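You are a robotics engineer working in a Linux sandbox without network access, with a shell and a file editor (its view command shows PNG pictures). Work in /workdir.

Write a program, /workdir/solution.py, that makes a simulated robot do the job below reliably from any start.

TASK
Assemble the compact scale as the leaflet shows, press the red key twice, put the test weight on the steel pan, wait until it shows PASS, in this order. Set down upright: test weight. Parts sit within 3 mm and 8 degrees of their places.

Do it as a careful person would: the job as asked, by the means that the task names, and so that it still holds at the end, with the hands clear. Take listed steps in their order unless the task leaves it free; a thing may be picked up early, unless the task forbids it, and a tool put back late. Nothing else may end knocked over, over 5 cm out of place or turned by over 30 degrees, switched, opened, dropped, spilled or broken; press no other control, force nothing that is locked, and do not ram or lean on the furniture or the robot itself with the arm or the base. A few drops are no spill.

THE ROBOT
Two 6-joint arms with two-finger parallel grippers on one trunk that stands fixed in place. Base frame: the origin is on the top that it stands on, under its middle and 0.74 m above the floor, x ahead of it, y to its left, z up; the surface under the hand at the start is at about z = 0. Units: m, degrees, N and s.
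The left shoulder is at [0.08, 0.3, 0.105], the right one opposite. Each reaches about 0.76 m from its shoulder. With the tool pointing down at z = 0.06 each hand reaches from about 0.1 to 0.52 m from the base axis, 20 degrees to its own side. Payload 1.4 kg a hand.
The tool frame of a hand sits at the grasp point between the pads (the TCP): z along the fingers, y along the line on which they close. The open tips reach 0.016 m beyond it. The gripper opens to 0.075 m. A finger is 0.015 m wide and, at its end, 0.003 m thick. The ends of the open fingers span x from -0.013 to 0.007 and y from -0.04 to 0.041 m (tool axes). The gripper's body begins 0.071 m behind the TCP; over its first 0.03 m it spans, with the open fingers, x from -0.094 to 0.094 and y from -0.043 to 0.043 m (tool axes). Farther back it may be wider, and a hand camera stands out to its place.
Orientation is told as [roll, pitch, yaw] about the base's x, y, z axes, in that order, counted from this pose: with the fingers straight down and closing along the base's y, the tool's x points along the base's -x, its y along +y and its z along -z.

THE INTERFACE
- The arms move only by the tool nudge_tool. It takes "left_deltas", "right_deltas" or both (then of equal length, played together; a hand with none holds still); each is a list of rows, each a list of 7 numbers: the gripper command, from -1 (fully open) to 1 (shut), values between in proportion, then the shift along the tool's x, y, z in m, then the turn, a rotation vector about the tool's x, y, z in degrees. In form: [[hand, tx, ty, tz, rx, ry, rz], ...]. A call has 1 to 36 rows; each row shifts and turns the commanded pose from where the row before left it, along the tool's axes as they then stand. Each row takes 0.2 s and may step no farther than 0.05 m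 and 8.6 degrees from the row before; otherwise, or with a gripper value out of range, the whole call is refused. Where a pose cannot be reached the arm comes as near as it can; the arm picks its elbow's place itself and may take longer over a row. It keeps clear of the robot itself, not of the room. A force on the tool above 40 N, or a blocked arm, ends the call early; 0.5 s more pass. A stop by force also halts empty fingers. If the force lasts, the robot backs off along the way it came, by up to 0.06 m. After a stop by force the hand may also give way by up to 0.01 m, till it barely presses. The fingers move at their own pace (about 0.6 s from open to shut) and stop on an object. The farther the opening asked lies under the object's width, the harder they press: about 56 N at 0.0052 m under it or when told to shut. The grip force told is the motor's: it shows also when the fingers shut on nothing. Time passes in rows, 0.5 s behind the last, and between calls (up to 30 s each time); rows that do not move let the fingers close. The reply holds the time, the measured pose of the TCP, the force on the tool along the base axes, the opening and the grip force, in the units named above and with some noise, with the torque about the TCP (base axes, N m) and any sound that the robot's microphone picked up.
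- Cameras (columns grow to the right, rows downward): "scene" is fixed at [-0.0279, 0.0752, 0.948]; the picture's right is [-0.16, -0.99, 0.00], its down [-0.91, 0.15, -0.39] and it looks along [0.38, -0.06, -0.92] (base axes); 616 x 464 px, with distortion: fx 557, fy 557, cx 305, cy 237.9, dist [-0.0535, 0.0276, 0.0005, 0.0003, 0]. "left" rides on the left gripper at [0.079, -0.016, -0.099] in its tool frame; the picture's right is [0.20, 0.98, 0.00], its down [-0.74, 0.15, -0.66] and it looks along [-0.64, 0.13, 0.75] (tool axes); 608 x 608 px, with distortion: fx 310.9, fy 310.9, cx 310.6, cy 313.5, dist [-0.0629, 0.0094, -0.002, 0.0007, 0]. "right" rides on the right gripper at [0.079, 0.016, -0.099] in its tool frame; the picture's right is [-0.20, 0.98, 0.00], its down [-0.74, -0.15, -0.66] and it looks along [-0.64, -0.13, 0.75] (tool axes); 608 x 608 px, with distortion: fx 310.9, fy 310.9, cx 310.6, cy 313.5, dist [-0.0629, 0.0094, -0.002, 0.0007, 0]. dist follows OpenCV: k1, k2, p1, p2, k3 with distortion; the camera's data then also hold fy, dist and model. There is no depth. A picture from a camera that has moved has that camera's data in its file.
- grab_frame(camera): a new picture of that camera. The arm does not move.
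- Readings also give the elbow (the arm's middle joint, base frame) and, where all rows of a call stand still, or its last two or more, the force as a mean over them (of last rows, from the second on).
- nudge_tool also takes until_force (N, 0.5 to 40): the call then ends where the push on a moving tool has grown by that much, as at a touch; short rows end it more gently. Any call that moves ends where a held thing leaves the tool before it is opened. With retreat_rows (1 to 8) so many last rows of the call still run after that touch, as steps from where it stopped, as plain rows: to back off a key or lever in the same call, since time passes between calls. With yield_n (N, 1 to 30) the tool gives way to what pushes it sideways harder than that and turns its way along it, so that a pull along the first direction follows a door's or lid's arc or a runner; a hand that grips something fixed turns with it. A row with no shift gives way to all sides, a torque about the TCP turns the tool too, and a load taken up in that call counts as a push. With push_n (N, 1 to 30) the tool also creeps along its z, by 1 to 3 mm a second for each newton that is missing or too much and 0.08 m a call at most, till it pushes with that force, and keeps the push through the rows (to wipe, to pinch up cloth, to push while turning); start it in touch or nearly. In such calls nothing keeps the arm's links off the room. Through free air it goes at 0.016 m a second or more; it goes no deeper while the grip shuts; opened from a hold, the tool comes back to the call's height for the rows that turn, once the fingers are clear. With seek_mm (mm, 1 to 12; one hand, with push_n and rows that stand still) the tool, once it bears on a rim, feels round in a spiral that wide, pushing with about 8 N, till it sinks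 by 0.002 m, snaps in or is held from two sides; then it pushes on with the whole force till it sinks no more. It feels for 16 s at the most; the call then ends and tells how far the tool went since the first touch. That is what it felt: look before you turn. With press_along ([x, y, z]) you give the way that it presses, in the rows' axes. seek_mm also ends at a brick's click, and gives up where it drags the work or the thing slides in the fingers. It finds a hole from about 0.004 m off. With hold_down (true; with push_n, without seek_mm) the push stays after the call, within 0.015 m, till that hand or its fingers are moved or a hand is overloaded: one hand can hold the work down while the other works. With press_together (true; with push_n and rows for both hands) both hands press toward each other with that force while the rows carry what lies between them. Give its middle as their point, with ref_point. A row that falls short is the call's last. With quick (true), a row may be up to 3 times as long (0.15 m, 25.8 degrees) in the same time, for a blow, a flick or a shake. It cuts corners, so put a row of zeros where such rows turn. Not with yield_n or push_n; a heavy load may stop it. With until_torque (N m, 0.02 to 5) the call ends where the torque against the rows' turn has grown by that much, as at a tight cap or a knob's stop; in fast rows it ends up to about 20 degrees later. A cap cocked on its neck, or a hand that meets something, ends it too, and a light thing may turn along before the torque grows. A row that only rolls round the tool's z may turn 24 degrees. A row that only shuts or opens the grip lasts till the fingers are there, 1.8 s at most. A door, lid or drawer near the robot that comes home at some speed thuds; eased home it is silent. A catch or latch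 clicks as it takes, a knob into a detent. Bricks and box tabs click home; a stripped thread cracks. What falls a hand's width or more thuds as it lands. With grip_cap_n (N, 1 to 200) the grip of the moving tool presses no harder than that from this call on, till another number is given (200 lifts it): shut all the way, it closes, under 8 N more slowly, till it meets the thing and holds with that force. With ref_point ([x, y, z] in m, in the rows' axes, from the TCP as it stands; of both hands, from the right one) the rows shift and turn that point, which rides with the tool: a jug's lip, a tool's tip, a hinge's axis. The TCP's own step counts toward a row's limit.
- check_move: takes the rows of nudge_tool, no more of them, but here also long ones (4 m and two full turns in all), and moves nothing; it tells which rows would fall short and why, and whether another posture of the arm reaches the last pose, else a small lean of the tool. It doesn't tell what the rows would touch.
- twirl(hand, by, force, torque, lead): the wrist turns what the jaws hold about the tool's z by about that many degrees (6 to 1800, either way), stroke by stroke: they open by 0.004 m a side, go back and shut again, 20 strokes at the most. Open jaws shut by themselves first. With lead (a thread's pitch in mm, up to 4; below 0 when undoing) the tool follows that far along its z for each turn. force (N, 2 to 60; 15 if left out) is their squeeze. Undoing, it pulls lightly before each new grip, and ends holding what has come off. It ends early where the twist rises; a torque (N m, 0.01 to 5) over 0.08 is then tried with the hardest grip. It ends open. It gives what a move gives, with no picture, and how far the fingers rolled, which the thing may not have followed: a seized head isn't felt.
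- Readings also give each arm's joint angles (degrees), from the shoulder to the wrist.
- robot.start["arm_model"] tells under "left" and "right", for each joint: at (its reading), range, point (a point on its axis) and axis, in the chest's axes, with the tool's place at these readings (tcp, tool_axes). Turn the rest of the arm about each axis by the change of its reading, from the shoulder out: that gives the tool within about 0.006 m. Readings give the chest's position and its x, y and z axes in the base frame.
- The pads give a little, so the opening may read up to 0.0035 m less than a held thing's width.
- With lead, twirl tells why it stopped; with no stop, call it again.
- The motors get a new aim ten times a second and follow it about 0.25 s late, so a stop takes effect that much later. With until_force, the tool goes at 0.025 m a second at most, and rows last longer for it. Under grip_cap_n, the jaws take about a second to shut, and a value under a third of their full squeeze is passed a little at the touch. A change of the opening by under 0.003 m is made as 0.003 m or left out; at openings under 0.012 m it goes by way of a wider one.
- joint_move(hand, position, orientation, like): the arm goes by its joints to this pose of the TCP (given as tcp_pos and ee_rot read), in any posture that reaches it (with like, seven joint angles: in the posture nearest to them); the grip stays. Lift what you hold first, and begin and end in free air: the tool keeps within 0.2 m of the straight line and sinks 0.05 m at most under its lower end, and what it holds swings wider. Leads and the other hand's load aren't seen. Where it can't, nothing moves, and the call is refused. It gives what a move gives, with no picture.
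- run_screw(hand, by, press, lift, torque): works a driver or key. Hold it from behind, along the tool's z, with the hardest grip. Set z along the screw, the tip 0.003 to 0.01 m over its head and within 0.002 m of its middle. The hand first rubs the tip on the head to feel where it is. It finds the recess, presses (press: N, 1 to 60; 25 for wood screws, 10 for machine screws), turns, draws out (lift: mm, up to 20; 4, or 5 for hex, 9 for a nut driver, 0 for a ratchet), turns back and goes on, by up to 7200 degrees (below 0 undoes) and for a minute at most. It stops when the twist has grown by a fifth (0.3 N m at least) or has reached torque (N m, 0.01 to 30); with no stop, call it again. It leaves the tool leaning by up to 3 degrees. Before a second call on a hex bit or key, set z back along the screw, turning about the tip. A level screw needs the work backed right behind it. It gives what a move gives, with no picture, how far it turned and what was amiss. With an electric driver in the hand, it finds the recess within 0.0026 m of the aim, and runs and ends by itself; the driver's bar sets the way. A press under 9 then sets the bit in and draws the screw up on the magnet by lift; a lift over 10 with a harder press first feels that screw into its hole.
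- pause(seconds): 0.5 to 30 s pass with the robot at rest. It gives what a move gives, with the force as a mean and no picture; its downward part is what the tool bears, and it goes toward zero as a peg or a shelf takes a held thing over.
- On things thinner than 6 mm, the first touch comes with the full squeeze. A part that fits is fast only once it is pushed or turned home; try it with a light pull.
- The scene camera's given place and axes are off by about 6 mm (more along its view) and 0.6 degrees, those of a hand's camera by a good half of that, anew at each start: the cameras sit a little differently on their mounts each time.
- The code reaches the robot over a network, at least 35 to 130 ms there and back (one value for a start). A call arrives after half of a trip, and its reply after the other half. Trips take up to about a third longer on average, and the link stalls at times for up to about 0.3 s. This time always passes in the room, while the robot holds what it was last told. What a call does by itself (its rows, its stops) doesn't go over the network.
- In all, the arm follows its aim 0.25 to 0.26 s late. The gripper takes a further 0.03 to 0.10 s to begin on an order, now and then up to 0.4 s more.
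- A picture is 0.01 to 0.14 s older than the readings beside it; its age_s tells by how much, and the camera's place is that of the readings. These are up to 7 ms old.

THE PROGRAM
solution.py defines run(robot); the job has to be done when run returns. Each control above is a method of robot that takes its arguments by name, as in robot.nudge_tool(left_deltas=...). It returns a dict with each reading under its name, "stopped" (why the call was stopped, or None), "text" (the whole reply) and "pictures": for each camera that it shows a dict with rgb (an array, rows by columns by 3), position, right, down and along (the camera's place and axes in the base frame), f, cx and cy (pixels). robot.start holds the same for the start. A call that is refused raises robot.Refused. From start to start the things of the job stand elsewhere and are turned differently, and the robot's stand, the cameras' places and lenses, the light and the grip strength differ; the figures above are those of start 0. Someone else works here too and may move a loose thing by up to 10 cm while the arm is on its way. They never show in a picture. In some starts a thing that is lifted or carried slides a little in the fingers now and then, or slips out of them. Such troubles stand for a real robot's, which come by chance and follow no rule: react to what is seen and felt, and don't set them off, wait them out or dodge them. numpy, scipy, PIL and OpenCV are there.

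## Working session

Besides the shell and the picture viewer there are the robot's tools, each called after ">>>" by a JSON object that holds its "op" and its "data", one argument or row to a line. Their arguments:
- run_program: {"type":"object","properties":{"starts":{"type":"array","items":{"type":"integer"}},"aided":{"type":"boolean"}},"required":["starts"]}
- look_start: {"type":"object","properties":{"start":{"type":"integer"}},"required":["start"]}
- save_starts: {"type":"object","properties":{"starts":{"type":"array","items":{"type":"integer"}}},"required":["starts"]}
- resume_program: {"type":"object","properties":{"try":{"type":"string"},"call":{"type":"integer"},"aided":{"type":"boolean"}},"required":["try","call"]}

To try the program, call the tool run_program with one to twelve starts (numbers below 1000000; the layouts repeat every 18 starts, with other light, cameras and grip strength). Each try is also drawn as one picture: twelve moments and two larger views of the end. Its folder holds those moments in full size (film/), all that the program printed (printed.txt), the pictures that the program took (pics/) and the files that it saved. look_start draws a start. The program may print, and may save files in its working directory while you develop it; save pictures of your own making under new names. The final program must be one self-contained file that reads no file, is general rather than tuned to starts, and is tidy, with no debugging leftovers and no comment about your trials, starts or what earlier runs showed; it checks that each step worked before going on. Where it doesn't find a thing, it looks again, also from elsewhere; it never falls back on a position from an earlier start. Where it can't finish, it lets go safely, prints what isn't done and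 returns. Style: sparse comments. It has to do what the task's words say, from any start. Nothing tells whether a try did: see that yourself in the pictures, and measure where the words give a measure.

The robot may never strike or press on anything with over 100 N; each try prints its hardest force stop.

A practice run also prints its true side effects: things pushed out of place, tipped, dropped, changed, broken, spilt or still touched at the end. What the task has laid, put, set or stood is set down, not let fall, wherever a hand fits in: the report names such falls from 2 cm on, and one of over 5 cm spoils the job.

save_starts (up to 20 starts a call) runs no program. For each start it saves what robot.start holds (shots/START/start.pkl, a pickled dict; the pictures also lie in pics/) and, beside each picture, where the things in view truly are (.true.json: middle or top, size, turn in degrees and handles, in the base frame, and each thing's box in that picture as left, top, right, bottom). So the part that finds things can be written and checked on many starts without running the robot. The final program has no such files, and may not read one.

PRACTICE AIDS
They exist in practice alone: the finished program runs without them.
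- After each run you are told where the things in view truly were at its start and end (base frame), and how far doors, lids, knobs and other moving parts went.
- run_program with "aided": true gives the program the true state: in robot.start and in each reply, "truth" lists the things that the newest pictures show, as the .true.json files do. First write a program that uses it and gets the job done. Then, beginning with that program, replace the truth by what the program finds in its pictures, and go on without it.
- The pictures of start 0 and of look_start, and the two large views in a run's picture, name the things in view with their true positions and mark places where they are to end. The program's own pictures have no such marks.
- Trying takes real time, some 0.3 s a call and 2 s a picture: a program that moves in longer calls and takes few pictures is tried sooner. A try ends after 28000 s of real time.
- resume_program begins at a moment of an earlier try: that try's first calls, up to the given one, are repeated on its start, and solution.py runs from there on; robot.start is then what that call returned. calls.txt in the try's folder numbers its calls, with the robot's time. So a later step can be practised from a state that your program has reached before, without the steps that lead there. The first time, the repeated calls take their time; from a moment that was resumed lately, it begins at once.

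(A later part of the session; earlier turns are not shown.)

```bash
cd /workdir && cat src/p9_job.py
```

```text
# ---------------------------------------------------------------- the job

class Astray(Failed):
    """A part is not where it was thought to be."""


class Part:
    """A part and its pose. While it is held, grasp is the tool's pose in its frame, and taken is that at the pick."""

    def __init__(self, kind, M):
        self.kind, self.pose, self.snapped = kind, M, False
        self.arm, self.grasp, self.taken, self.origin, self.width = None, None, None, None, 0.0

    @property
    def solids(self):
        return [move(self.pose, corners) for corners in self.kind.solids]

    @property
    def middle(self):
        return move(self.pose, self.kind.middle)

    def bulk(self):
        """Points all over the hand and the part in it."""
        return np.vstack([skin(self.width, self.arm.side), move(inv(self.grasp), self.kind.points)])

    def squashed(self):
        """The part's shape between the fingers."""
        if not self.kind.give:
            return self.kind.shape
        across, share = self.taken[:3, 1], max(0, 1 - (self.arm.width + MM) / self.width)
        return Shape([(corners - share * np.outer(corners @ across, across), colour)
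                      for corners, colour in self.kind.shape.solids])

    def in_hand(self, view, slides, lower=0.0):
        """Fits the part as it was taken, or so much lower; it may have slid along the given tool directions."""
        doubt, about = spread([0.7, 1.5, 0.7], [0.4, 0.5, 0.4]), adjoint(self.taken @ shift(PAD))
        slides = np.array(slides) * [1, 0, 1] * 1.2 * MM
        doubt[3:, 3:] += slides.T @ slides
        start = shift(-lower * Z) @ self.arm.tool @ inv(self.taken)
        return fit(self.squashed(), [view], start, about @ doubt @ about.T)


def miss(kind, M, goal):
    """How far a part at M is from the goal: the shift of its middle and its turn, in world axes."""
    twin = min(kind.twins, key=lambda twin: norm(rotvec((M @ twin)[:3, :3] @ goal[:3, :3].T)))
    R = aligning(goal[:3, 2], M[:3, 2]) if kind.round else (M @ twin)[:3, :3] @ goal[:3, :3].T
    return move(M, kind.middle) - move(goal, kind.middle), rotvec(R)


def sits(M, seat, proud=0.0):
    """Whether a part at M is in its seat, or stands so much higher in it."""
    off, turned = miss(seat.kind, M, seat.pose)
    return norm(off - np.clip(off[2], 0, proud) * Z) < seat.tolerance and norm(turned) < 5 * DEG


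def centred(grasp, planned):
    """The grasp that results when the fingers close on a part and square it up."""
    return planned @ exp(log(inv(planned) @ grasp) * [0, 1, 0, 1, 0, 1])


def clearance(tool, points, terrain):
    """The lift from the given pose after which the points are clear of everything near them."""
    return shift(Z * (max(0, -terrain.gaps(tool[None], points)[0, 2]) + 4 * MM))


class Job:
    # Until the scale is found, the world frame lies this far ahead of the robot.
    AHEAD = 0.31 * X
    SPOTS = np.array([(-0.15, 0.06), (-0.12, 0.25), (0.04, 0.28), (0.04, 0.14), (-0.05, 0.17)])
    UNSEEN = solid(rectangle(-30, 0, 230, 420), 0, 72)
    NUDGES = np.array([(0, 0, 0), (0, 0, 0), (0, -1.2, 0), (0, 1.2, 0), (1.2, 0, 0), (-1.2, 0, 0)]) * MM
    ORDER = (BATTERY, GUARD, SEAL, SUPPORT, COVER, PAN, LEVEL, WEIGHT)

    def __init__(self, robot):
        self.robot = robot
        self.arms = [Arm(robot, side, shift(-self.AHEAD)) for side in SIDES]
        self.todo = [seat.kind for seat in ASSEMBLY + [WEIGHING]]
        self.loose, self.fitted, self.unseen, self.handled, self.barred = [], [], [self.UNSEEN], {}, set()

    @property
    def clutter(self):
        origin = np.mean([move(arm.base, arm.chain.points[0]) - arm.chain.points[0] for arm in self.arms], 0)
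        return [BODY, *FITTINGS, *PEGS, *[corners + origin * [1, 1, 0] for corners in STAND]]

    def solids(self, but=None):
        return [corners for part in self.loose + self.fitted if part is not but for corners in part.solids]

    def terrain(self, but=None):
        return Terrain([PLANK, *LEAFLET, *self.clutter, *self.solids(but), *self.unseen])

    def isolate(self, views, part):
        """Sets of views to judge a part by: with all else covered and, on or next to the scale, as they are."""
        covered = [view.without(self.clutter + self.solids(part), 1) for view in views]
        near = (np.abs(move(part.pose, part.kind.crust)[:, :2]) < BODY[:, :2].max(0) + 4 * MM).all(1).any()
        return [covered, views] if near else [covered]

    # ------------------------------------------------------------ getting about

    def travel(self, arm, goals, terrain, points=None):
        """Takes the hand to the first of the goals to which there is a free way."""
        self.make_room(arm)
        for goal in goals:
            way = route(arm, goal, terrain, skin(arm.opening, arm.side) if points is None else points)
            if way is not None:
                arm.parked = False
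                return arm.run(way + way[-1:])
        return False

    def ready(self, arm, opening):
        """Sets the opening for the next move, after rising clear of what the fingers would sweep."""
        gap = self.terrain().gaps(arm.tool[None], skin(opening, arm.side))[0, 2]
        clear = raised(arm, arm.tool, min(8 * MM - gap, 0.06)) if opening > arm.opening and gap < 3 * MM else None
        if clear is not None:
            note("  rise first", gap / MM)  #dbg
            arm.run([clear], 0.6)
        arm.opening = opening

    def make_room(self, arm):
        for other in self.arms:
            if other is not arm:
                self.park(other)

    def park(self, arm):
        if not arm.parked:
            self.ready(arm, arm.OPEN)
            arm.fix = np.eye(4)
            way = route(arm, arm.place(arm.rest), self.terrain(), skin(arm.opening, arm.side))
            arm.run(way or [q for q in (raised(arm, arm.tool, 0.06), arm.rest) if q is not None])
            arm.parked = True

    def look(self, arm):
        arm.fix = np.eye(4)
        view = arm.look()
        view.known = arm.register(view, self.solids()) or self.follow(view)
        keep(view, self)  #dbg
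        return view

    def follow(self, view):
        """Takes the world frame along if the view shows the scale pushed aside; tells whether it does."""
        guesses = [pose(rot(Z * yaw * DEG), [*place, 0]) for place in circle(0.02, 4) for yaw in range(-9, 10, 3)]
        for _, M in view.scan(SCALE, guesses, 45, 3.0)[:3]:
            covering = [move(M, corners) if part in self.fitted else corners
                        for part in self.loose + self.fitted for corners in part.solids]
            found = fit(SITE, [view.without(covering)], M, spread([0.1, 0.1, 3], [5, 5, 0.5]))
            if found.score > 0.85 and found.count > 300:
                back = inv(flattened(found.pose))
                note("!! FOLLOW", log(back) / UNITS)  #dbg
                for arm in self.arms:
                    arm.rebase(back)
                for part in self.loose:
                    part.pose = back @ part.pose if part.arm or not floor(part.middle) else part.pose
                view.pose = back @ view.pose
                return view.arm.register(view, self.solids())
        return False

    def observe(self, arm, point, distance, earlier=(), slant=25):
        """A view of the point from a new direction, in a list that is empty if there is none."""
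        self.ready(arm, arm.OPEN)
        arm.fix, terrain = np.eye(4), self.terrain()
        if self.travel(arm, vantages(arm, np.asarray(point), distance, terrain, earlier, slant), terrain):
            return [self.look(arm)]
        return []

    def close_ups(self, arm, part, slant):
        views = []
        for _ in range(2):
            views += self.observe(arm, part.middle, 0.165 + max(0, part.kind.middle[2] - 0.01) * 1.5, views, slant)
        return views

    # ------------------------------------------------------------ finding

    def overviews(self):
        """Yields views of the table with their doubt: from the scene camera, then from each hand held high."""
        for again in range(2):
            view = View((self.robot.grab_frame(camera="scene") if again else self.robot.start)["pictures"]["scene"])
            view.pose = shift(-self.AHEAD) @ view.pose
            yield view, spread(1, 10)
        for y, (arm, sign) in itertools.product((0.03, 0.1), zip(self.arms, (1, -1))):
            terrain = self.terrain()
            if self.travel(arm, vantages(arm, np.array([0.02, sign * y, DECK]), 0.28, terrain), terrain):
                yield arm.look(), spread(4, 25)

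    def locate(self):
        """Lays the world frame under the scale."""
        for view, doubt in self.overviews():
            M = find_scale(view, doubt)
            if M is not None:
                for arm in self.arms:
                    arm.rebase(inv(flattened(M)))
                return
        raise Failed("the scale is not to be seen")

    def calibrate(self, arm):
        views = []
        for x, distance in [(0, 0.26), (-0.02, 0.21), (0.02, 0.2), (-0.03, 0.19), (0, 0.19)] * 2:
            views += self.observe(arm, [x, 0, DECK], distance, views, 20)
            note("cal", arm.side, views[-1].known, views[-1].score)  #dbg
            if len(arm.sightings) >= 5:
                return views
        raise Failed("the %s camera does not find the scale" % arm.side)

    def survey(self):
        """Finds all loose parts anew. One that has been handled may have fallen anywhere."""
        before, self.loose, views, missing = self.loose, [], [], list(self.todo)
        self.unseen = [self.UNSEEN] + [solid(circle(80) + part.middle[:2] / MM, 0, 60 + kind.size[2] / MM)
                                       for kind, part in self.handled.items()]
        for attempt in range(3):
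            for arm, sign in zip(self.arms, (1, -1)):
                if not arm.sightings:
                    views += self.calibrate(arm)
                for x, y in self.SPOTS + attempt * np.array([-0.03, 0.03]):
                    views += self.observe(arm, [x, sign * y, BOARD], 0.25, views * attempt, 10 + 10 * attempt)
            for view in views:
                if not view.known:
                    view.pose = view.arm.predict(view.joints)[0]
            for kind in sorted(missing, key=lambda kind: (kind in self.handled, self.ORDER.index(kind))):
                clear = [view.without(self.clutter + self.solids(), 1) for view in views]
                found = detect(kind, clear, [part.pose for part in before if part.kind is kind])
                note("flat", kind.name, found.score, versus(self, Part(kind, found.pose))) if kind in self.handled or merit(found) <= kind.least else 0  #dbg
                if kind in self.handled:
                    found = self.search(kind, found, [[self.handled[kind].middle, -0.06 * X, 0.06 * X][attempt]])
                elif attempt and merit(found) <= kind.least:
                    found = self.search(kind, found, [])
                note("found", kind.name, found.score, versus(self, Part(kind, found.pose)))  #dbg
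                if merit(found) > kind.least:
                    self.loose.append(Part(kind, found.pose))
                    missing.remove(kind)
            if not missing:
                self.unseen = []
                return
        raise Failed("the %s cannot be found" % missing[0].name)

    def search(self, kind, found, points):
        """Tries to better a doubtful find by close looks at it and round the points, where a part may have fallen."""
        middle = move(found.pose, kind.middle)
        if found.count and all(norm(middle - point) > 0.08 for point in points):
            points = points + [middle]
        for x, y, _ in points:
            if merit(found) > 0.9:
                break
            views, centre = [], np.array([x, y, DECK])
            for slant in (8, 32, 32, 32):
                views += self.observe(self.arms[int(y < 0)], centre, 0.21 + kind.size[2], views, slant)
            note("search", centre / MM, len(views))  #dbg
            if views:
                terrain = Terrain([PLANK, *self.clutter, *self.solids()])
                found = max(found, detect_fallen(kind, views, terrain, centre), key=merit)
        return found

    def inspect(self, arm, part):
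        """Measures a part from near by, and checks that its neighbours have not been moved."""
        views = self.close_ups(arm, part, 28)
        for other in self.loose:
            if norm(other.middle - part.middle) < 0.16 and views:
                sets = [clearest(some, other.kind, other.pose, 2) for some in self.isolate(views, other)]
                fits = [(polish if other is part else measure)(other.kind, some, other.pose) for some in sets if some]
                if fits:
                    found = max(fits, key=merit)
                    note("inspect", other.kind.name, found.score, found.count, miss(other.kind, found.pose, other.pose)[0] / MM, versus(self, Part(other.kind, found.pose)))  #dbg
                    if found.score < other.kind.least - 0.1:
                        raise Astray("the %s is not where it was" % other.kind.name)
                    if other is part:
                        part.pose = found.pose

    def feel(self, part):
        arm = part.arm
        part.pose = arm.tool @ inv(part.grasp)
        if arm.emptied or arm.width < part.width - part.kind.give - 7 * MM:
            part.arm = None
            self.withdraw(arm)
            raise Astray("the %s has slipped from the hand" % part.kind.name)

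    def regard(self, part):
        """Looks how a held part sits in the hand, and where that is; tells whether it can be made out."""
        self.feel(part)
        arm = part.arm
        kind = part.kind  #dbg
        view, uprights = self.look(arm), [arm.tool[2, :3], (part.origin @ part.taken)[2, :3]]
        found = part.in_hand(view, uprights)
        if found.score < 0.5:
            height = np.ptp(move(part.pose, part.kind.corners)[:, 2])
            slides = np.arange(5 * MM, 6 * MM + height / 3, 7 * MM)
            slid = max((part.in_hand(view, uprights, lower) for lower in slides), key=merit)
            note("  SLID" if slid.score > found.score + 0.15 else "  wide", found.score, slid.score)  #dbg
            found = slid if slid.score > found.score + 0.15 else found
        note("held", view.known, view.score, found.score, found.count, log(shift(-PAD) @ inv(part.taken) @ inv(found.pose) @ arm.tool @ shift(PAD)) / UNITS, arm.width / MM, versus(self, Part(kind, found.pose)))  #dbg
        seen = found.score > 0.3
        part.grasp = inv(found.pose) @ arm.tool if seen else part.grasp
        part.pose = arm.tool @ inv(part.grasp)
        mark(view, part)  #dbg
        return seen

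    def watch(self, arm, word, looks):
        """Waits for the display to show the word; gives all that was read."""
        views, read = [], []
        for attempt in range(looks):
            if attempt % 3 == 0:
                views += self.observe(arm, DISPLAY, 0.15, views, 15)
< truncated lines 300-359 >
...([q for q in way if q is not None] or [arm.aim], 0.4)

    def release(self, part, spare):
        arm, part.arm = part.arm, None
        arm.grip(part.width + spare, grip_cap_n=200)
        self.withdraw(arm)

    def carry(self, part, goal):
        """Brings the held part over the goal; gives the lift that is left to go down, or None."""
        arm, terrain = part.arm, self.terrain(part)
        rise = clearance(goal @ part.grasp, part.bulk(), terrain)
        high = shift(arm.headroom * Z) @ rise @ goal @ part.grasp
        if arm.chain.margin(arm.joints(np.array([high, goal @ part.grasp]))).min() > 0.7 * DEG:
            near = norm((arm.tool - high)[:2, 3]) < 8 * MM and norm(log(inv(high) @ arm.tool)[:3]) < 6 * DEG
            if near or self.travel(arm, [high], terrain, part.bulk()):
                if arm.load and not near:
                    self.regard(part)
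                return rise
        self.feel(part)
        return None

    def set_aside(self, part, first=()):
        """Sets the held part down on a free spot."""
        arm, kind, terrain = part.arm, part.kind, self.terrain(part)

        def others():
            spots = [goal for goal, _ in stages(kind, part.pose, terrain)]
            hold = part.grasp[None], np.array([part.width])
            for goals, lift in itertools.product((spots, [part.origin]), (0, 4 * MM, 9 * MM)):
                options = [grasp_costs(arm, kind, shift(lift * Z) @ goal, terrain, *hold, REACHING) for goal in goals]
                for cost, tools in sorted(options, key=lambda option: option[0].min())[:8]:
                    if np.isfinite(cost).any():
                        yield tools[cost.argmin(), 0] @ inv(part.grasp)

        for goal in itertools.chain(first, others()):
            rise = self.carry(part, goal)
            if rise is not None:
                self.regard(part)
                arm.descend(rise @ goal @ part.grasp, 3 * MM, 4 * MM)
                arm.glide(goal @ part.grasp, free=False)
                arm.push(1.5 + arm.load)
                upright = pose(aligning(goal[:3, 2], Z) @ goal[:3, :3], goal[:3, 3]) if goal[2, 2] > 0.7 else goal
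                part.pose = shift(sinkage(kind, upright, terrain) * Z) @ upright
                note("aside", goal[:3, 3] / MM)  #dbg
                return self.release(part, REACHING)
        gap = terrain.gaps(arm.tool[None], part.bulk())[0, 0]
        arm.glide(shift(-gap * Z) @ arm.tool, free=False)
        part.pose = arm.tool @ inv(part.grasp)
        self.release(part, REACHING)
        raise Astray("the %s had to be set down where it was" % kind.name)

    def aim(self, part, goal):
        """Lines the held part up just above the goal; gives the lift that is left to go down, or None."""
        for _ in range(4):
            rise = self.carry(part, goal)
            if rise is None:
                return None
            part.arm.descend(rise @ goal @ part.grasp, 1.5 * MM, 3 * MM)
            seen = self.regard(part)
            off, turned = miss(part.kind, part.pose, rise @ goal)
            note("off", off / MM, turned / DEG)  #dbg
            leeway = 1.5 if part.kind.weight else 1.0
            worst = max(norm(off[:2]) / (1.5 * MM), -off[2] / (3.5 * MM), norm(turned) / (2 * DEG * leeway))
            if seen and worst < leeway:
                return rise
        return None

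    def lower(self, part, goal, rise, seat):
        """Lowers the held part into its seat and pushes it home; tells whether it got there."""
        arm, start = part.arm, part.arm.tool

        def within(height):
            seen = self.regard(part) or not seat.snaps
            off, turned = miss(part.kind, part.pose, goal)
            note("within", height / MM, off / MM, turned / DEG, arm.reply[arm.side + "_ft_force"], arm.heard)  #dbg
            return seen and off[2] < height and norm(off[:2]) < 2.7 * MM and norm(turned) < 5 * DEG

        arm.heard, entry = "", min(rise[2, 3], (start - goal @ part.grasp)[2, 3]) - 3 * MM
        arm.glide(shift(entry * Z) @ goal @ part.grasp, goal @ part.grasp, free=False)
        if within(seat.tolerance + 4 * MM) or arm.caught:
            for force in seat.pushes:
                if arm.caught or not arm.push(force):
                    break
                note("push", force, *[a / u for a, u in zip(miss(part.kind, arm.tool @ inv(part.grasp), goal), (MM, DEG))], arm.reply[arm.side + "_ft_force"], arm.heard)  #dbg
            if seat.pushes:
                arm.push(0.5)
            else:
                arm.glide(shift(-1.5 * MM * Z) @ goal @ part.grasp, free=False)
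            if arm.caught or within(seat.tolerance + 1.5 * MM):
                return True
        arm.glide(shift(5 * MM * Z) @ start)
        return False

    def insert(self, part, goal, seat):
        """Puts the held part into its seat, if that can be done with the present grasp."""
        bias = np.zeros(3)
        for nudge in self.NUDGES:
            aimed = shift(bias if bias.any() else nudge) @ goal
            rise = self.aim(part, aimed)
            if rise is None:
                return False
            if self.lower(part, aimed, rise, seat):
                return True
            # A part that has landed on a rim is highest on that side.
            high = np.cross(Z, miss(part.kind, part.pose, aimed)[1])
            bias = (aimed - goal)[:3, 3] - 1.2 * MM * unit(high) if norm(high) > 3.5 * DEG else np.zeros(3)
        return False

    def poise(self, point):
        """Holds shut fingertips just above the point; gives the arm and the tool pose that it has aimed at."""
        terrain, options = self.terrain(), []
        for arm in self.arms:
            costs, tools = grasp_costs(arm, TOUCH, shift(point), terrain, TOUCH.grasps, TOUCH.widths, 0)
            options += zip((costs + TOUCH.costs).ravel(), itertools.repeat(arm), tools.reshape(-1, 4, 4))
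        for cost, arm, tool in sorted(options, key=lambda option: option[0])[:100]:
            self.make_room(arm)
            arm.opening = TOUCH.widths[0]
            if np.isfinite(cost) and self.travel(arm, [shift(20 * MM * Z) @ tool], terrain):
                self.look(arm)
                arm.heard = ""
                arm.descend(tool, 1.5 * MM, 2 * MM)
                return arm, tool
        raise Failed("the fingertips cannot get to where they have to press")

    def tamp(self, part, seat):
        """Presses on a part that stands in its seat until it snaps in; tells whether it sits there then."""
        for _ in range(2):
            arm, tool = self.poise(np.r_[part.middle[:2], move(part.pose, part.kind.corners)[:, 2].max()])
            arm.push(2, 4.5 * MM + (arm.tool - tool)[2, 3])
            for force in FIRM:
                if arm.caught or not arm.push(force):
                    break
                note("tamp", force, (arm.tool - tool)[:3, 3] / MM, arm.reply[arm.side + "_ft_force"], arm.heard)  #dbg
            arm.push(0.5)
            self.withdraw(arm)
            if arm.caught:
                return True
            if not self.seated(arm, part, seat):
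                return False
        return True

    def seated(self, arm, part, seat, proud=0.0):
        """Checks by sight that a part that was let go sits in its seat."""
        kind, part.pose = part.kind, seat.pose
        views = self.close_ups(arm, part, 30)
        there = fit(kind.shape, views, seat.pose, spread(5, 1.2), (4, 4, 3, 2, 2))
        found = there if there.score > SURE else polish(kind, views, seat.pose)
        note("SEATED", kind.name, there.score, *[a / u for a, u in zip(miss(kind, there.pose, seat.pose), (MM, DEG))], found.score, miss(kind, found.pose, seat.pose)[0] / MM, versus(self, Part(kind, there.pose)))  #dbg
        found = there if there.score > max(0.4, found.score - 0.15) else found
        if found.score < 0.4:
            raise Astray("the %s is not in its place" % kind.name)
        part.pose = found.pose
        return sits(part.pose, seat, proud)

    def fetch(self, seat):
        """Picks up a part for the seat; gives it, the move that was chosen and the part's goal."""
        def moves(part):
            terrain = self.terrain(part)
            sunk = sinkage(part.kind, part.pose, terrain)
            part.pose = shift(sunk * Z) @ part.pose if 0 < sunk < 2.5 * MM else part.pose
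            return plan(self.arms, part.kind, part.pose, seat.pose, terrain)

        options = [(step, part) for part in self.loose if part.kind is seat.kind
                   for step in itertools.islice(moves(part), 1)]
        for first, part in sorted(options, key=lambda option: option[0].cost):
            self.inspect(first.arm, part)
            barred = set(self.barred)
            for step in moves(part):
                if len(barred) < 150 and barred.isdisjoint((step.arm, M.tobytes()) for M in (step.tool, step.place)):
                    note("PLAN", part.kind.name, step.arm.side, step.cost, step.staged, step.width / MM, step.spare / MM, step.place[:3, 3] / MM, step.tool[:3, 2])  #dbg
                    goal, rise = step.place @ inv(step.tool) @ part.pose, self.approach(step, barred)
                    if rise is not None:
                        self.pick(part, step, rise)
                        return part, step, goal
        raise Astray("there is no way to take the %s" % seat.kind.name)

    def bring(self, seat):
        """Makes one move towards filling the seat; gives the part if it then sits there."""
        part, step, goal = self.fetch(seat)
        if step.staged or not self.insert(part, goal, seat):
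            self.barred.add((step.arm, step.place.tobytes()))
            self.set_aside(part, [goal] * step.staged)
            return None
        # A finger that rubs on a snapped part would lift the scale.
        arm, terrain = step.arm, self.terrain(part)
        narrow, wide = (terrain.gaps(arm.tool[None], skin(part.width + spare, arm.side))[0, 1]
                        for spare in (LEAVING, REACHING))
        self.release(part, REACHING if wide > min(narrow, MM) - 0.3 * MM else LEAVING)
        note("release", narrow / MM, wide / MM, arm.width / MM)  #dbg
        part.snapped = arm.caught
        return part if part.snapped or self.seated(arm, part, seat, 2.5 * MM * seat.snaps) else None

    def settled(self, seat):
        """A loose part that has been found sitting in the seat."""
        return next((part for part in self.loose if part.kind is seat.kind and sits(part.pose, seat)), None)

    def undo(self, kind):
        """Counts a fitted part as loose again."""
        part = self.handled[kind] = next(part for part in self.fitted if part.kind is kind)
        self.fitted.remove(part)
        self.loose.append(part)
        self.todo.append(kind)
        return part

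    def mend(self, seat):
        """Puts back a part that a falling one may have knocked out of its seat."""
        part = self.undo(seat.kind)
        try:
            self.seated(min(self.arms, key=lambda arm: arm.parked), part, seat)
        except Astray:
            self.survey()
        self.install(seat)

    # ------------------------------------------------------------ the steps

    def install(self, seat):
        for _ in range(10):
            try:
                part = self.settled(seat) or self.bring(seat)
                if part and seat.snaps and not part.snapped and not self.tamp(part, seat):
                    continue
            except Astray as trouble:
                print("Looking again: %s." % trouble)
                note("ASTRAY", trouble)  #dbg
                self.survey()
                if seat is WEIGHING and WEIGHT in self.handled and not self.settled(seat):
                    self.mend(ASSEMBLY[-1])
                continue
            if part:
                note("DONE", part.kind.name)  #dbg
                part.pose = seat.pose
                self.loose.remove(part)
                self.fitted.append(part)
                self.todo.remove(part.kind)
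                self.handled.pop(part.kind, None)
                return
        raise Failed("the %s does not go into its place" % seat.kind.name)

    def press(self, word):
        """Presses the red key once, after which the display should show the word; gives all that was read."""
        for force in (4, 7, 11):
            arm, tool = self.poise(KEY)
            arm.push(force, 6 * MM + (arm.tool - tool)[2, 3], pace=0.05)
            note("pressing", force, (arm.tool - tool)[:3, 3] / MM, arm.reply[arm.side + "_ft_force"], arm.heard)  #dbg
            arm.glide(shift(20 * MM * Z) @ tool, pace=0.5)
            read = self.watch(arm, word, 4)
            if word in read or "click" in arm.heard:
                return read
        raise Failed("the red key does not respond")

    def call_for_weight(self, read=()):
        """Presses the red key until the display asks for the test weight: twice, from a plain reading."""
        if CALIBRATING not in read and ASKING not in read:
            read = self.press(CALIBRATING)
        if ASKING not in read:
            self.press(ASKING)

    def wait_for_pass(self, repeats=2):
        read = []
        for arm in sorted(self.arms, key=lambda arm: arm.parked):
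            read += self.watch(arm, PASSED, 8)
            if PASSED in read:
                return
        if not repeats or read.count(ASKING) + read.count(CALIBRATING) < 4:
            raise Failed("the display does not show PASS")
        print("The scale has not taken the test weight; calibrating again.")
        self.undo(WEIGHT)
        self.set_aside(self.fetch(WEIGHING)[0])
        self.call_for_weight(self.watch(self.arms[0], ASKING, 4))
        self.install(WEIGHING)
        self.wait_for_pass(repeats - 1)

    def clear_away(self):
        """Sets down whatever is still held, and takes both hands back."""
        for part in self.loose:
            if part.arm:
                with contextlib.suppress(Astray):
                    self.set_aside(part)
        for arm in self.arms:
            self.park(arm)


def run(robot):
    job = Job(robot)
    _STATE["job"] = job  #dbg
    steps = [("find the scale", job.locate), ("find the parts", job.survey)]
    steps += [("fit the " + seat.kind.name, partial(job.install, seat)) for seat in ASSEMBLY]
    steps += [("press the red key twice", job.call_for_weight),
              ("put the test weight on the pan", partial(job.install, WEIGHING)),
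              ("wait for PASS", job.wait_for_pass)]
    try:
        while steps:
            steps[0][1]()
            del steps[0]
        print("The scale is assembled and shows PASS.")
    except Exception as trouble:
        note("!! STOP", __import__("traceback").format_exc())  #dbg
        print("Stopped: %s. Not done: %s." % (trouble, "; ".join(name for name, _ in steps)))
    try:
        job.clear_away()
    except Exception as trouble:
        print("The hands are not clear: %s." % trouble)
```

```bash
cd /workdir && cat src/p5_arm.py src/p8_plan.py
```

```text
# ---------------------------------------------------------------- one arm

class Arm:
    """Moves an arm in the world frame, and learns its errors from pictures of the scale."""

    STICTION = np.array([0.18, 0.32, 0.24, 0.27, 0.2, 0.2]) * DEG
    FINE = np.array([0.05, 0.05, 0.06, 0.1, 0.1, 0.25]) * DEG
    STIFFNESS = np.array([80.0, 80.0, 80.0, 10.0, 10.0, 10.0])
    SAG = np.array([0.0, 0.06, 0.08, 0.24, 0.8, 0.0]) * DEG
    BACKLASH = 0.125 * DEG
    OPEN = 75 * MM
    # Doubt about the joint offsets, the camera's mount and the arm's foot.
    DOUBT = np.r_[np.array([0.5, 1, 1, 3, 1.5, 3, 0.3, 0.3, 0.3]) * DEG, np.array([4, 4, 6]) * MM,
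                  np.array([0.8, 0.8, 1.5]) * DEG, np.array([25, 20, 4]) * MM]

    def __init__(self, robot, side, base):
        self.robot, self.side = robot, side
        start = robot.start
        self.chain = Chain(start["arm_model"][side], np.array(start["chest position"]))
        self.foot = base @ shift(self.chain.points[0])
        self.errors = np.zeros(18)
        self.sightings = []
        self.fix = np.eye(4)
        self.slack, self.load, self.opening, self.parked = 0.0, 0.0, self.OPEN, True
        self.q, self.unsure, self.heard, self.emptied = None, 10.0, "", False
        self.read(start)
        self.aim, self.rest = self.q.copy(), self.q.copy()
        self.mount = inv(self.chain.forward(self.q)) @ View(start["pictures"][side]).pose

    @property
    def base(self):
        return self.foot @ exp(self.errors[12:]) @ shift(-self.chain.points[0])

    @property
    def camera(self):
        return self.mount @ exp(self.errors[6:12])

    @property
    def tool(self):
        return self.fix @ self.place(self.q + self.play(self.q))

    @property
    def headroom(self):
        """The least height at which to travel; a load makes the arm droop on the way."""
        return (10 + 3.5 * self.load) * MM

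    @property
    def caught(self):
        """Whether a catch has been heard to take, and not to let go again."""
        return self.heard.rfind("snap") > self.heard.rfind("pop")

    def play(self, q):
        """What backlash and weight add to the readings q."""
        M, points, axes = self.chain.frames(q)
        lever = move(M, [-0.02, 0, -0.11]) - points + self.load / 4.9 * (M[:3, 3] - points)
        return self.SAG * (np.cross(lever, -9.81 * Z) * axes).sum(1) + np.eye(6)[0] * self.slack

    def place(self, q):
        return self.base @ self.chain.forward(q + self.errors[:6])

    def joints(self, M):
        """Joint readings that put the tool at the pose or poses M."""
        return self.chain.solve(inv(self.fix @ self.base) @ M) - self.errors[:6]

    def track(self, q):
        if self.q is not None:
            self.slack = np.clip(self.slack - (q - self.q)[0], -self.BACKLASH, self.BACKLASH)
        self.q = q

    def read(self, reply):
        self.reply = reply  #dbg
        R = Rotation.from_euler("xyz", reply[self.side + "_ee_rot"], degrees=True).as_matrix() @ DOWN
        q = self.chain.solve(pose(R, reply[self.side + "_tcp_pos"]))
        self.track(q if np.isfinite(q).all() else np.delete(reply[self.side + "_joint angles"], 2) * DEG)
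        self.width = reply[self.side + "_width"]

    def rows(self, way, pace):
        """Rows that lead from the present aim through the joint angles in way, in the steps that the robot resolves."""
        rows, q = [], self.aim
        M = self.chain.forward(q)
        for goal in np.clip(way, self.chain.low + 0.3 * DEG, self.chain.high - 0.3 * DEG):
            path = [self.chain.forward(between) for between in np.linspace(q, goal, 7)]
            d = np.array([log(inv(a) @ b) for a, b in zip(path, path[1:])]) * 6
            steps = max(*norm(d[:, 3:]) / 0.032, *norm(d[:, :3]) / (6.5 * DEG), *np.abs(goal - q) / (6 * DEG))
            for between in np.linspace(q, goal, int(steps / pace) + 2)[1:]:
                d = log(inv(M) @ self.chain.forward(between))
                turning, shifting = np.round(d[:3] / DEG, 1), np.round(d[3:], 4)
                M = M @ exp(np.r_[turning * DEG, shifting])
                rows.append([float(a) for a in (1 - 2 * self.opening / self.OPEN, *shifting, *turning)])
            q = goal
        return rows

    def allows(self, way):
        """Whether the robot itself is out of the way."""
        rows = self.rows(way, 1.0)
        if len(rows) > 36:
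            rows = self.rows(way, len(rows) / max(35 - len(way), 1))
        return "fall short" not in self.robot.check_move(**{self.side + "_deltas": rows[:36]})["text"]

    def run(self, way, pace=1.0, free=True, **options):
        """Goes through the joint angles in way; tells whether nothing ended the move early."""
        rows = self.rows(way, pace)
        for first in range(0, len(rows), 36):
            reply = self.robot.nudge_tool(**{self.side + "_deltas": rows[first:first + 36]}, **options)
            self.heard += str(reply.get("heard", ""))
            if reply["stopped"] or any("out of reach" in key for key in reply):
                self.read(reply)
                self.aim, self.unsure = self.q.copy(), 10.0
                self.emptied |= "left the tool" in str(reply["stopped"])
                return False
        self.unsure += 0.3 + np.abs(way[-1] - self.q).max() / (5 * DEG)
        expected = self.q
        for goal in way:
            self.track(expected)
            expected = np.clip(expected, goal - self.STICTION, goal + self.STICTION)
        self.read(reply)
        # In free air the readings show where the command has really got to.
        trust = free * self.unsure / (self.unsure + 1)
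        self.aim = np.clip(way[-1], self.chain.low, self.chain.high) + trust * (self.q - expected)
        self.unsure *= 1 - trust
        return True

    def grip(self, opening, **options):
        self.opening = min(opening, self.OPEN)
        self.run([self.aim], free=False, **options)

    def clasp(self, force):
        """Shuts the fingers until they rest on something with that force."""
        for _ in range(4):
            before = self.width
            self.grip(0, grip_cap_n=force)
            if before - self.width < MM:
                break

    def target(self, M):
        q = self.joints(M)
        if not np.isfinite(q).all():
            raise Failed("the %s arm cannot reach" % self.side)
        return q - self.play(q)

    def glide(self, *stops, pace=0.2, free=True):
        """Goes straight from stop to stop; joints that move are led by their friction, the others left slack."""
        way = []
        for start, end in zip((self.tool, *stops), stops):
            d = log(inv(start) @ end)
            shares = np.linspace(0, 1, int(norm(d[3:]) / 0.008) + 2)[1:]
            way += [self.target(start @ exp(share * d)) for share in shares]
        change = way[-1] - self.q
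        lead = np.where(np.abs(change) > self.FINE, np.sign(change) * self.STICTION, 0.3 * (self.aim - self.q))
        return self.run([q + lead for q in [self.q] + way + way[-1:]], pace, free)

    def descend(self, M, sideways, upward):
        """Comes down to M, from above so that the joints' friction is known; tells whether it is within the limits."""
        for _ in range(4):
            off = (self.tool - M)[:3, 3]
            if off[2] < 1.5 * MM + norm(off[:2]):
                self.glide(shift(7 * MM * Z) @ M, pace=0.4)
            self.glide(M)
            off, turned = (self.tool - M)[:3, 3], log(self.tool @ inv(M))[:3]
            note("   align", off / MM, turned / DEG)  #dbg
            if norm(off[:2]) < sideways and abs(off[2]) < upward and norm(turned) < 1.5 * DEG:
                return True
        return False

    def push(self, force, depth=0.0, pace=0.3):
        """Presses down with the pads on what lies that far under them."""
        _, points, axes = self.chain.frames(self.q + self.errors[:6])
        torques = (np.cross(move(inv(self.base) @ self.tool, PAD) - points, -force * Z) * axes).sum(1)
        lead = np.clip(self.aim - self.q, -self.STICTION, self.STICTION) + torques / self.STIFFNESS
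        return self.run([self.target(shift(-depth * Z) @ self.tool) + lead] * 2, pace, free=False)

    def look(self):
        reply = self.robot.grab_frame(camera=self.side)
        self.heard += str(reply.get("heard", ""))
        view = View(reply["pictures"][self.side])
        view.arm, view.joints, view.pose = self, self.q + self.play(self.q), self.tool @ self.camera
        return view.without([move(self.tool, corners) for corners in gripper(self.width)], 3)

    def predict(self, joints):
        """The camera's pose, its twist for each of the arm's errors, and the noise that remains."""
        tool, points, axes = self.chain.frames(joints + self.errors[:6])
        base = self.base
        camera = base @ tool @ self.camera
        J = np.c_[adjoint(base) @ np.vstack([axes.T, np.cross(points, axes).T]), adjoint(camera),
                  adjoint(base @ shift(self.chain.points[0]))]
        A = adjoint(base @ tool)
        return camera, J, A @ spread(0.07, 0.3) @ A.T

    def calibrate(self):
        """Fits the arm's errors to all sightings of the scale."""
        for _ in range(3):
            normal = np.diag(self.DOUBT ** -2.0)
            pull = -normal @ self.errors
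            for joints, camera, doubt in self.sightings:
                predicted, J, noise = self.predict(joints)
                miss, weight = log(camera @ inv(predicted)), np.linalg.inv(doubt + noise)
                if len(self.sightings) > 4:
                    weight /= 1 + miss @ weight @ miss / 40
                normal, pull = normal + J.T @ weight @ J, pull + J.T @ weight @ miss
            self.errors = self.errors + np.linalg.solve(normal, pull)
        self.doubt = np.linalg.inv(normal)

    def rebase(self, M):
        self.foot = M @ self.foot
        self.sightings = [(joints, M @ camera, doubt) for joints, camera, doubt in self.sightings]

    def register(self, view, covering=()):
        """Finds the scale in a fresh view, and corrects the view and the arm by it."""
        if not self.sightings:
            self.calibrate()
        clear = view.without(covering)
        _, J, noise = self.predict(view.joints)
        doubt = 4 * (J @ self.doubt @ J.T + noise)
        found = fit(SITE, [clear], np.eye(4), doubt, (5, 4, 3, 2, 2))
        if found.score < 0.75 and (len(self.sightings) < 5 or self.load):
            guesses = np.random.default_rng(0).multivariate_normal(np.zeros(6), doubt / 3, 100)
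            tries = [fit(SCALE, [clear], M, doubt + spread(1, 5), (12, 10, 8, 6, 6, 4, 4, 3, 2, 2))
                     for _, M in clear.scan(SCALE, map(exp, guesses), 45, 3.0)[:4]]
            found = max(tries + [found], key=lambda result: result.score)
        view.score = found.score  #dbg
        if found.score < (0.75 if len(self.sightings) < 5 else 0.6) or found.count < 60:
            return False
        view.pose = inv(found.pose) @ view.pose
        self.sightings.append((view.joints, view.pose, np.linalg.inv(found.information + np.linalg.inv(spread(3, 10)))))
        self.calibrate()
        self.fix = view.pose @ inv(self.predict(view.joints)[0])
        return True



# ---------------------------------------------------------------- planning

Move = namedtuple("Move", "cost arm tool width spare place staged")
REACHING, LEAVING = 14 * MM, 6 * MM


def grasp_costs(arm, kind, M, terrain, grasps, widths, spare, steepest=66):
    """Costs and tool poses of the grasps on a part at pose M, with one row for each of the part's twins."""
    tools = M @ kind.twins[:, None] @ grasps
    tilt = np.arccos(np.clip(-tools[..., 2, 2], -1, 1)) / DEG
    cost = np.where(tilt < steepest, (tilt / 35) ** 2 + 8 * tools[..., 2, 1] ** 2, np.inf)
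    cost += strain(arm, tools) + strain(arm, shift(35 * MM * Z) @ tools)
    for width in np.unique(widths):
        chosen = np.isfinite(cost) & (widths == width)
        cost[chosen] += terrain.risk(tools[chosen], skin(min(width + spare, arm.OPEN), arm.side))
    return cost, tools


def free_spots(kind, terrain, count=6):
    """Level places near the scale with room for the part and a hand."""
    grid = GRID[::3, ::3].reshape(-1, 2)
    grid = grid[(np.abs(grid[:, 1]) < 0.3) & (grid[:, 0] > -0.12)]
    room = np.maximum(*[cv2.distanceTransform(np.uint8(np.abs(terrain.heights - level) < MM), cv2.DIST_L2, 5)
                        for level in (0, BOARD)])[terrain.cells(grid)] * MM
    room -= norm(kind.corners - kind.middle).max()
    merits, spots = np.where(room > 6 * MM, np.minimum(room, 0.025) - 0.06 * norm(grid), -np.inf), []
    while len(spots) < count and np.isfinite(merits.max()):
        spots.append(grid[merits.argmax()])
        merits[norm(grid - spots[-1]) < 0.08] = -np.inf
    return [np.r_[spot, floor(spot)] for spot in spots]


def stages(kind, M, terrain):
    """Pairs of a pose in which the part may be let go for a new grip, and the pose in which it comes to rest."""
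    spots = free_spots(kind, terrain)
    for rest in kind.rests if M[2, 2] < 0.7 else kind.rests[:1]:
        flat, leans = attitudes(kind, rest, 30)[0], [0 * Y]
        if rest == "standing" and M[2, 2] < 0.9 and not kind.weight:
            leans += [Y] if kind.round else [X, Y]
        for lean, spot in itertools.product(leans, spots):
            for yaw in range(0, 360 if lean.any() or rest == "lying" else 1 if kind.round else 180, 30):
                resting = pose(rot(Z * yaw * DEG), spot) @ flat
                leaning = resting @ turn(lean * 22 * DEG)
                yield shift(Z * (spot[2] - move(leaning, kind.corners)[:, 2].min())) @ leaning, resting


def plan(arms, kind, M, seat, terrain):
    """Yields moves, best first, that take a part to its seat or to a place from where it can be."""
    def costs(at, spare, steepest=66):
        found = [grasp_costs(arm, kind, at, terrain, kind.grasps, kind.widths, spare, steepest) for arm in arms]
        return np.array([cost for cost, _ in found]), found[0][1]

    def moves(onward, places, staged):
        onward = np.where(onward <= np.sort(onward, 1)[:, 1:2], onward, np.inf)
        total = picking[:, :, None] + kind.costs + onward[:, None]
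        return [Move(total[a, t, end, g], arms[a], picks[t, g], kind.widths[g], spares[a, t, g], places[end, g], staged)
                for a, t, end, g in np.argwhere(np.isfinite(total))]

    (roomy, picks), (tight, _) = costs(M, REACHING), costs(M, LEAVING)
    picking, spares = np.minimum(roomy, tight + 4), np.where(roomy < tight + 4, REACHING, LEAVING)
    # Finishing is the cost, for each arm and grasp, of all that follows the pick.
    finishing, places = costs(seat, LEAVING, 42)
    finishing[..., kind.costs >= ROUGH] = np.inf
    options, finishing = sorted(moves(finishing, places, False), key=lambda option: option.cost), finishing.min(1)
    while options and options[0].cost < 5:
        yield options.pop(0)
    for leaning, resting in stages(kind, M, terrain):
        rest = (costs(resting, REACHING)[0].min(1) + kind.costs + finishing).min() + 2
        if np.isfinite(rest):
            placing, places = costs(leaning, REACHING)
            placing += 1.5 * (not np.allclose(leaning, resting))
            options += moves(placing + rest, places, True)
            finishing = np.minimum(finishing, placing.min(1) + rest)
    yield from sorted(options, key=lambda option: option.cost)
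```

```bash
cd /workdir && sed -n 296,362p src/p9_job.py; ls runs | tail -5; ls runs/057* | head; cat dev/lg.sh
```

```text
        views, read = [], []
        for attempt in range(looks):
            if attempt % 3 == 0:
                views += self.observe(arm, DISPLAY, 0.15, views, 15)
            else:
                self.robot.pause(seconds=0.5 + 0.2 * attempt)
                views.append(self.look(arm))
            read += [read_display(view) for view in views[-1:]]
            note("display", word, read[-1:])  #dbg
            if word in read:
                break
        return read

    # ------------------------------------------------------------ handling

    def approach(self, step, barred):
        """Takes the open hand over a part; gives the lift that is left to go down, or bars a pose of the move."""
        arm, terrain = step.arm, self.terrain()
        self.make_room(arm)
        self.ready(arm, min(step.width + step.spare, arm.OPEN))
        rise = clearance(step.tool, skin(arm.opening, arm.side), terrain)
        if not arm.allows([arm.joints(step.place)]):
            barred.add((arm, step.place.tobytes()))
        elif arm.allows([arm.joints(step.tool)]) and self.travel(arm, [shift(12 * MM * Z) @ rise @ step.tool], terrain):
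            return rise
        else:
            barred.add((arm, step.tool.tobytes()))
        return None

    def pick(self, part, step, rise):
        """Takes the part under the hand and lifts it."""
        arm, kind, planned = step.arm, part.kind, inv(part.pose) @ step.tool
        for _ in range(3):
            arm.descend(rise @ part.pose @ planned, 3 * MM, 4 * MM)
            view, about = self.look(arm), adjoint(inv(part.pose) @ shift(part.middle))
            doubt = about @ spread([1, 1, 2], [2, 2, 0.5]) @ about.T
            found = max((fit(kind.shape, views, part.pose, doubt) for views in self.isolate([view], part)), key=merit)
            off = (arm.tool - rise @ found.pose @ planned)[:3, 3]
            note("hover", view.known, found.score, found.count, miss(kind, found.pose, part.pose)[0] / MM, off / MM)  #dbg
            if found.score < kind.least - 0.15:
                raise Astray("the %s is not under the hand" % kind.name)
            part.pose = found.pose
            if norm(off[:2]) < 3 * MM:
                break
        arm.descend(part.pose @ planned, 1.8 * MM, 1.3 * MM)
        part.arm, part.width, part.origin, self.handled[kind], arm.emptied = arm, step.width, part.pose, part, False
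        note("down", log(inv(part.pose @ planned) @ arm.tool) / UNITS)  #dbg
        arm.clasp(kind.force)
        note("shut", arm.width / MM, step.width / MM, arm.reply[arm.side + "_grasp_force"])  #dbg
        if not -6 * MM - kind.give < arm.width - step.width < 3 * MM:
            self.release(part, step.spare)
            raise Astray("the fingers missed the %s" % kind.name)
        view = self.look(arm)
        part.taken = centred(inv(part.pose) @ arm.tool, planned)
        found = part.in_hand(view, [np.cross(arm.tool[2, :3], Y)])
        part.grasp = part.taken = inv(found.pose) @ arm.tool if found.score > 0.3 else part.taken
        arm.load, arm.unsure = kind.weight, 10.0
        arm.glide(shift(Z * (0.025 + arm.load * 1.5 * MM)) @ arm.tool, pace=0.3)
        self.regard(part)

    def withdraw(self, arm):
        arm.load, arm.unsure = 0.0, 10.0
        way = [raised(arm, arm.tool, height) for height in (0.008, 0.02, 0.04)]
        arm.run([q for q in way if q is not None] or [arm.aim], 0.4)

    def release(self, part, spare):
        arm, part.arm = part.arm, None
057_start115
057_start116
057_start117
057_start118
057_start119
runs/057_start108:
calls.txt
film
film.png
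log.pkl
log.txt
pics
printed.txt
solution.py

#!/bin/bash
# compact trouble summary of runs
for d in /workdir/runs/$1*; do echo "== $(basename $d): $(grep -v "^Looking" $d/printed.txt | head -1 | cut -c1-90)"
awk '/ PLAN /{if($0~/True/)st++; pl++} / off /{of++} / within 6/{wi++} / SLID/{sl++} /ASTRAY|!!/{print "    " substr($0,1,130)} / aside /{as++} / DONE /{n=$NF; printf "%s:%s", substr(n,1,3), (pl>1?"P" pl:"") (as?"A" as:"") (of>2?"o" of:"") (wi>1?"w" wi:"") (sl?"S" sl:""); printf " "; pl=st=of=wi=sl=as=0} END{print " | rest P" pl " A" as " o" of " w" wi " S" sl}' $d/log.txt; done
```

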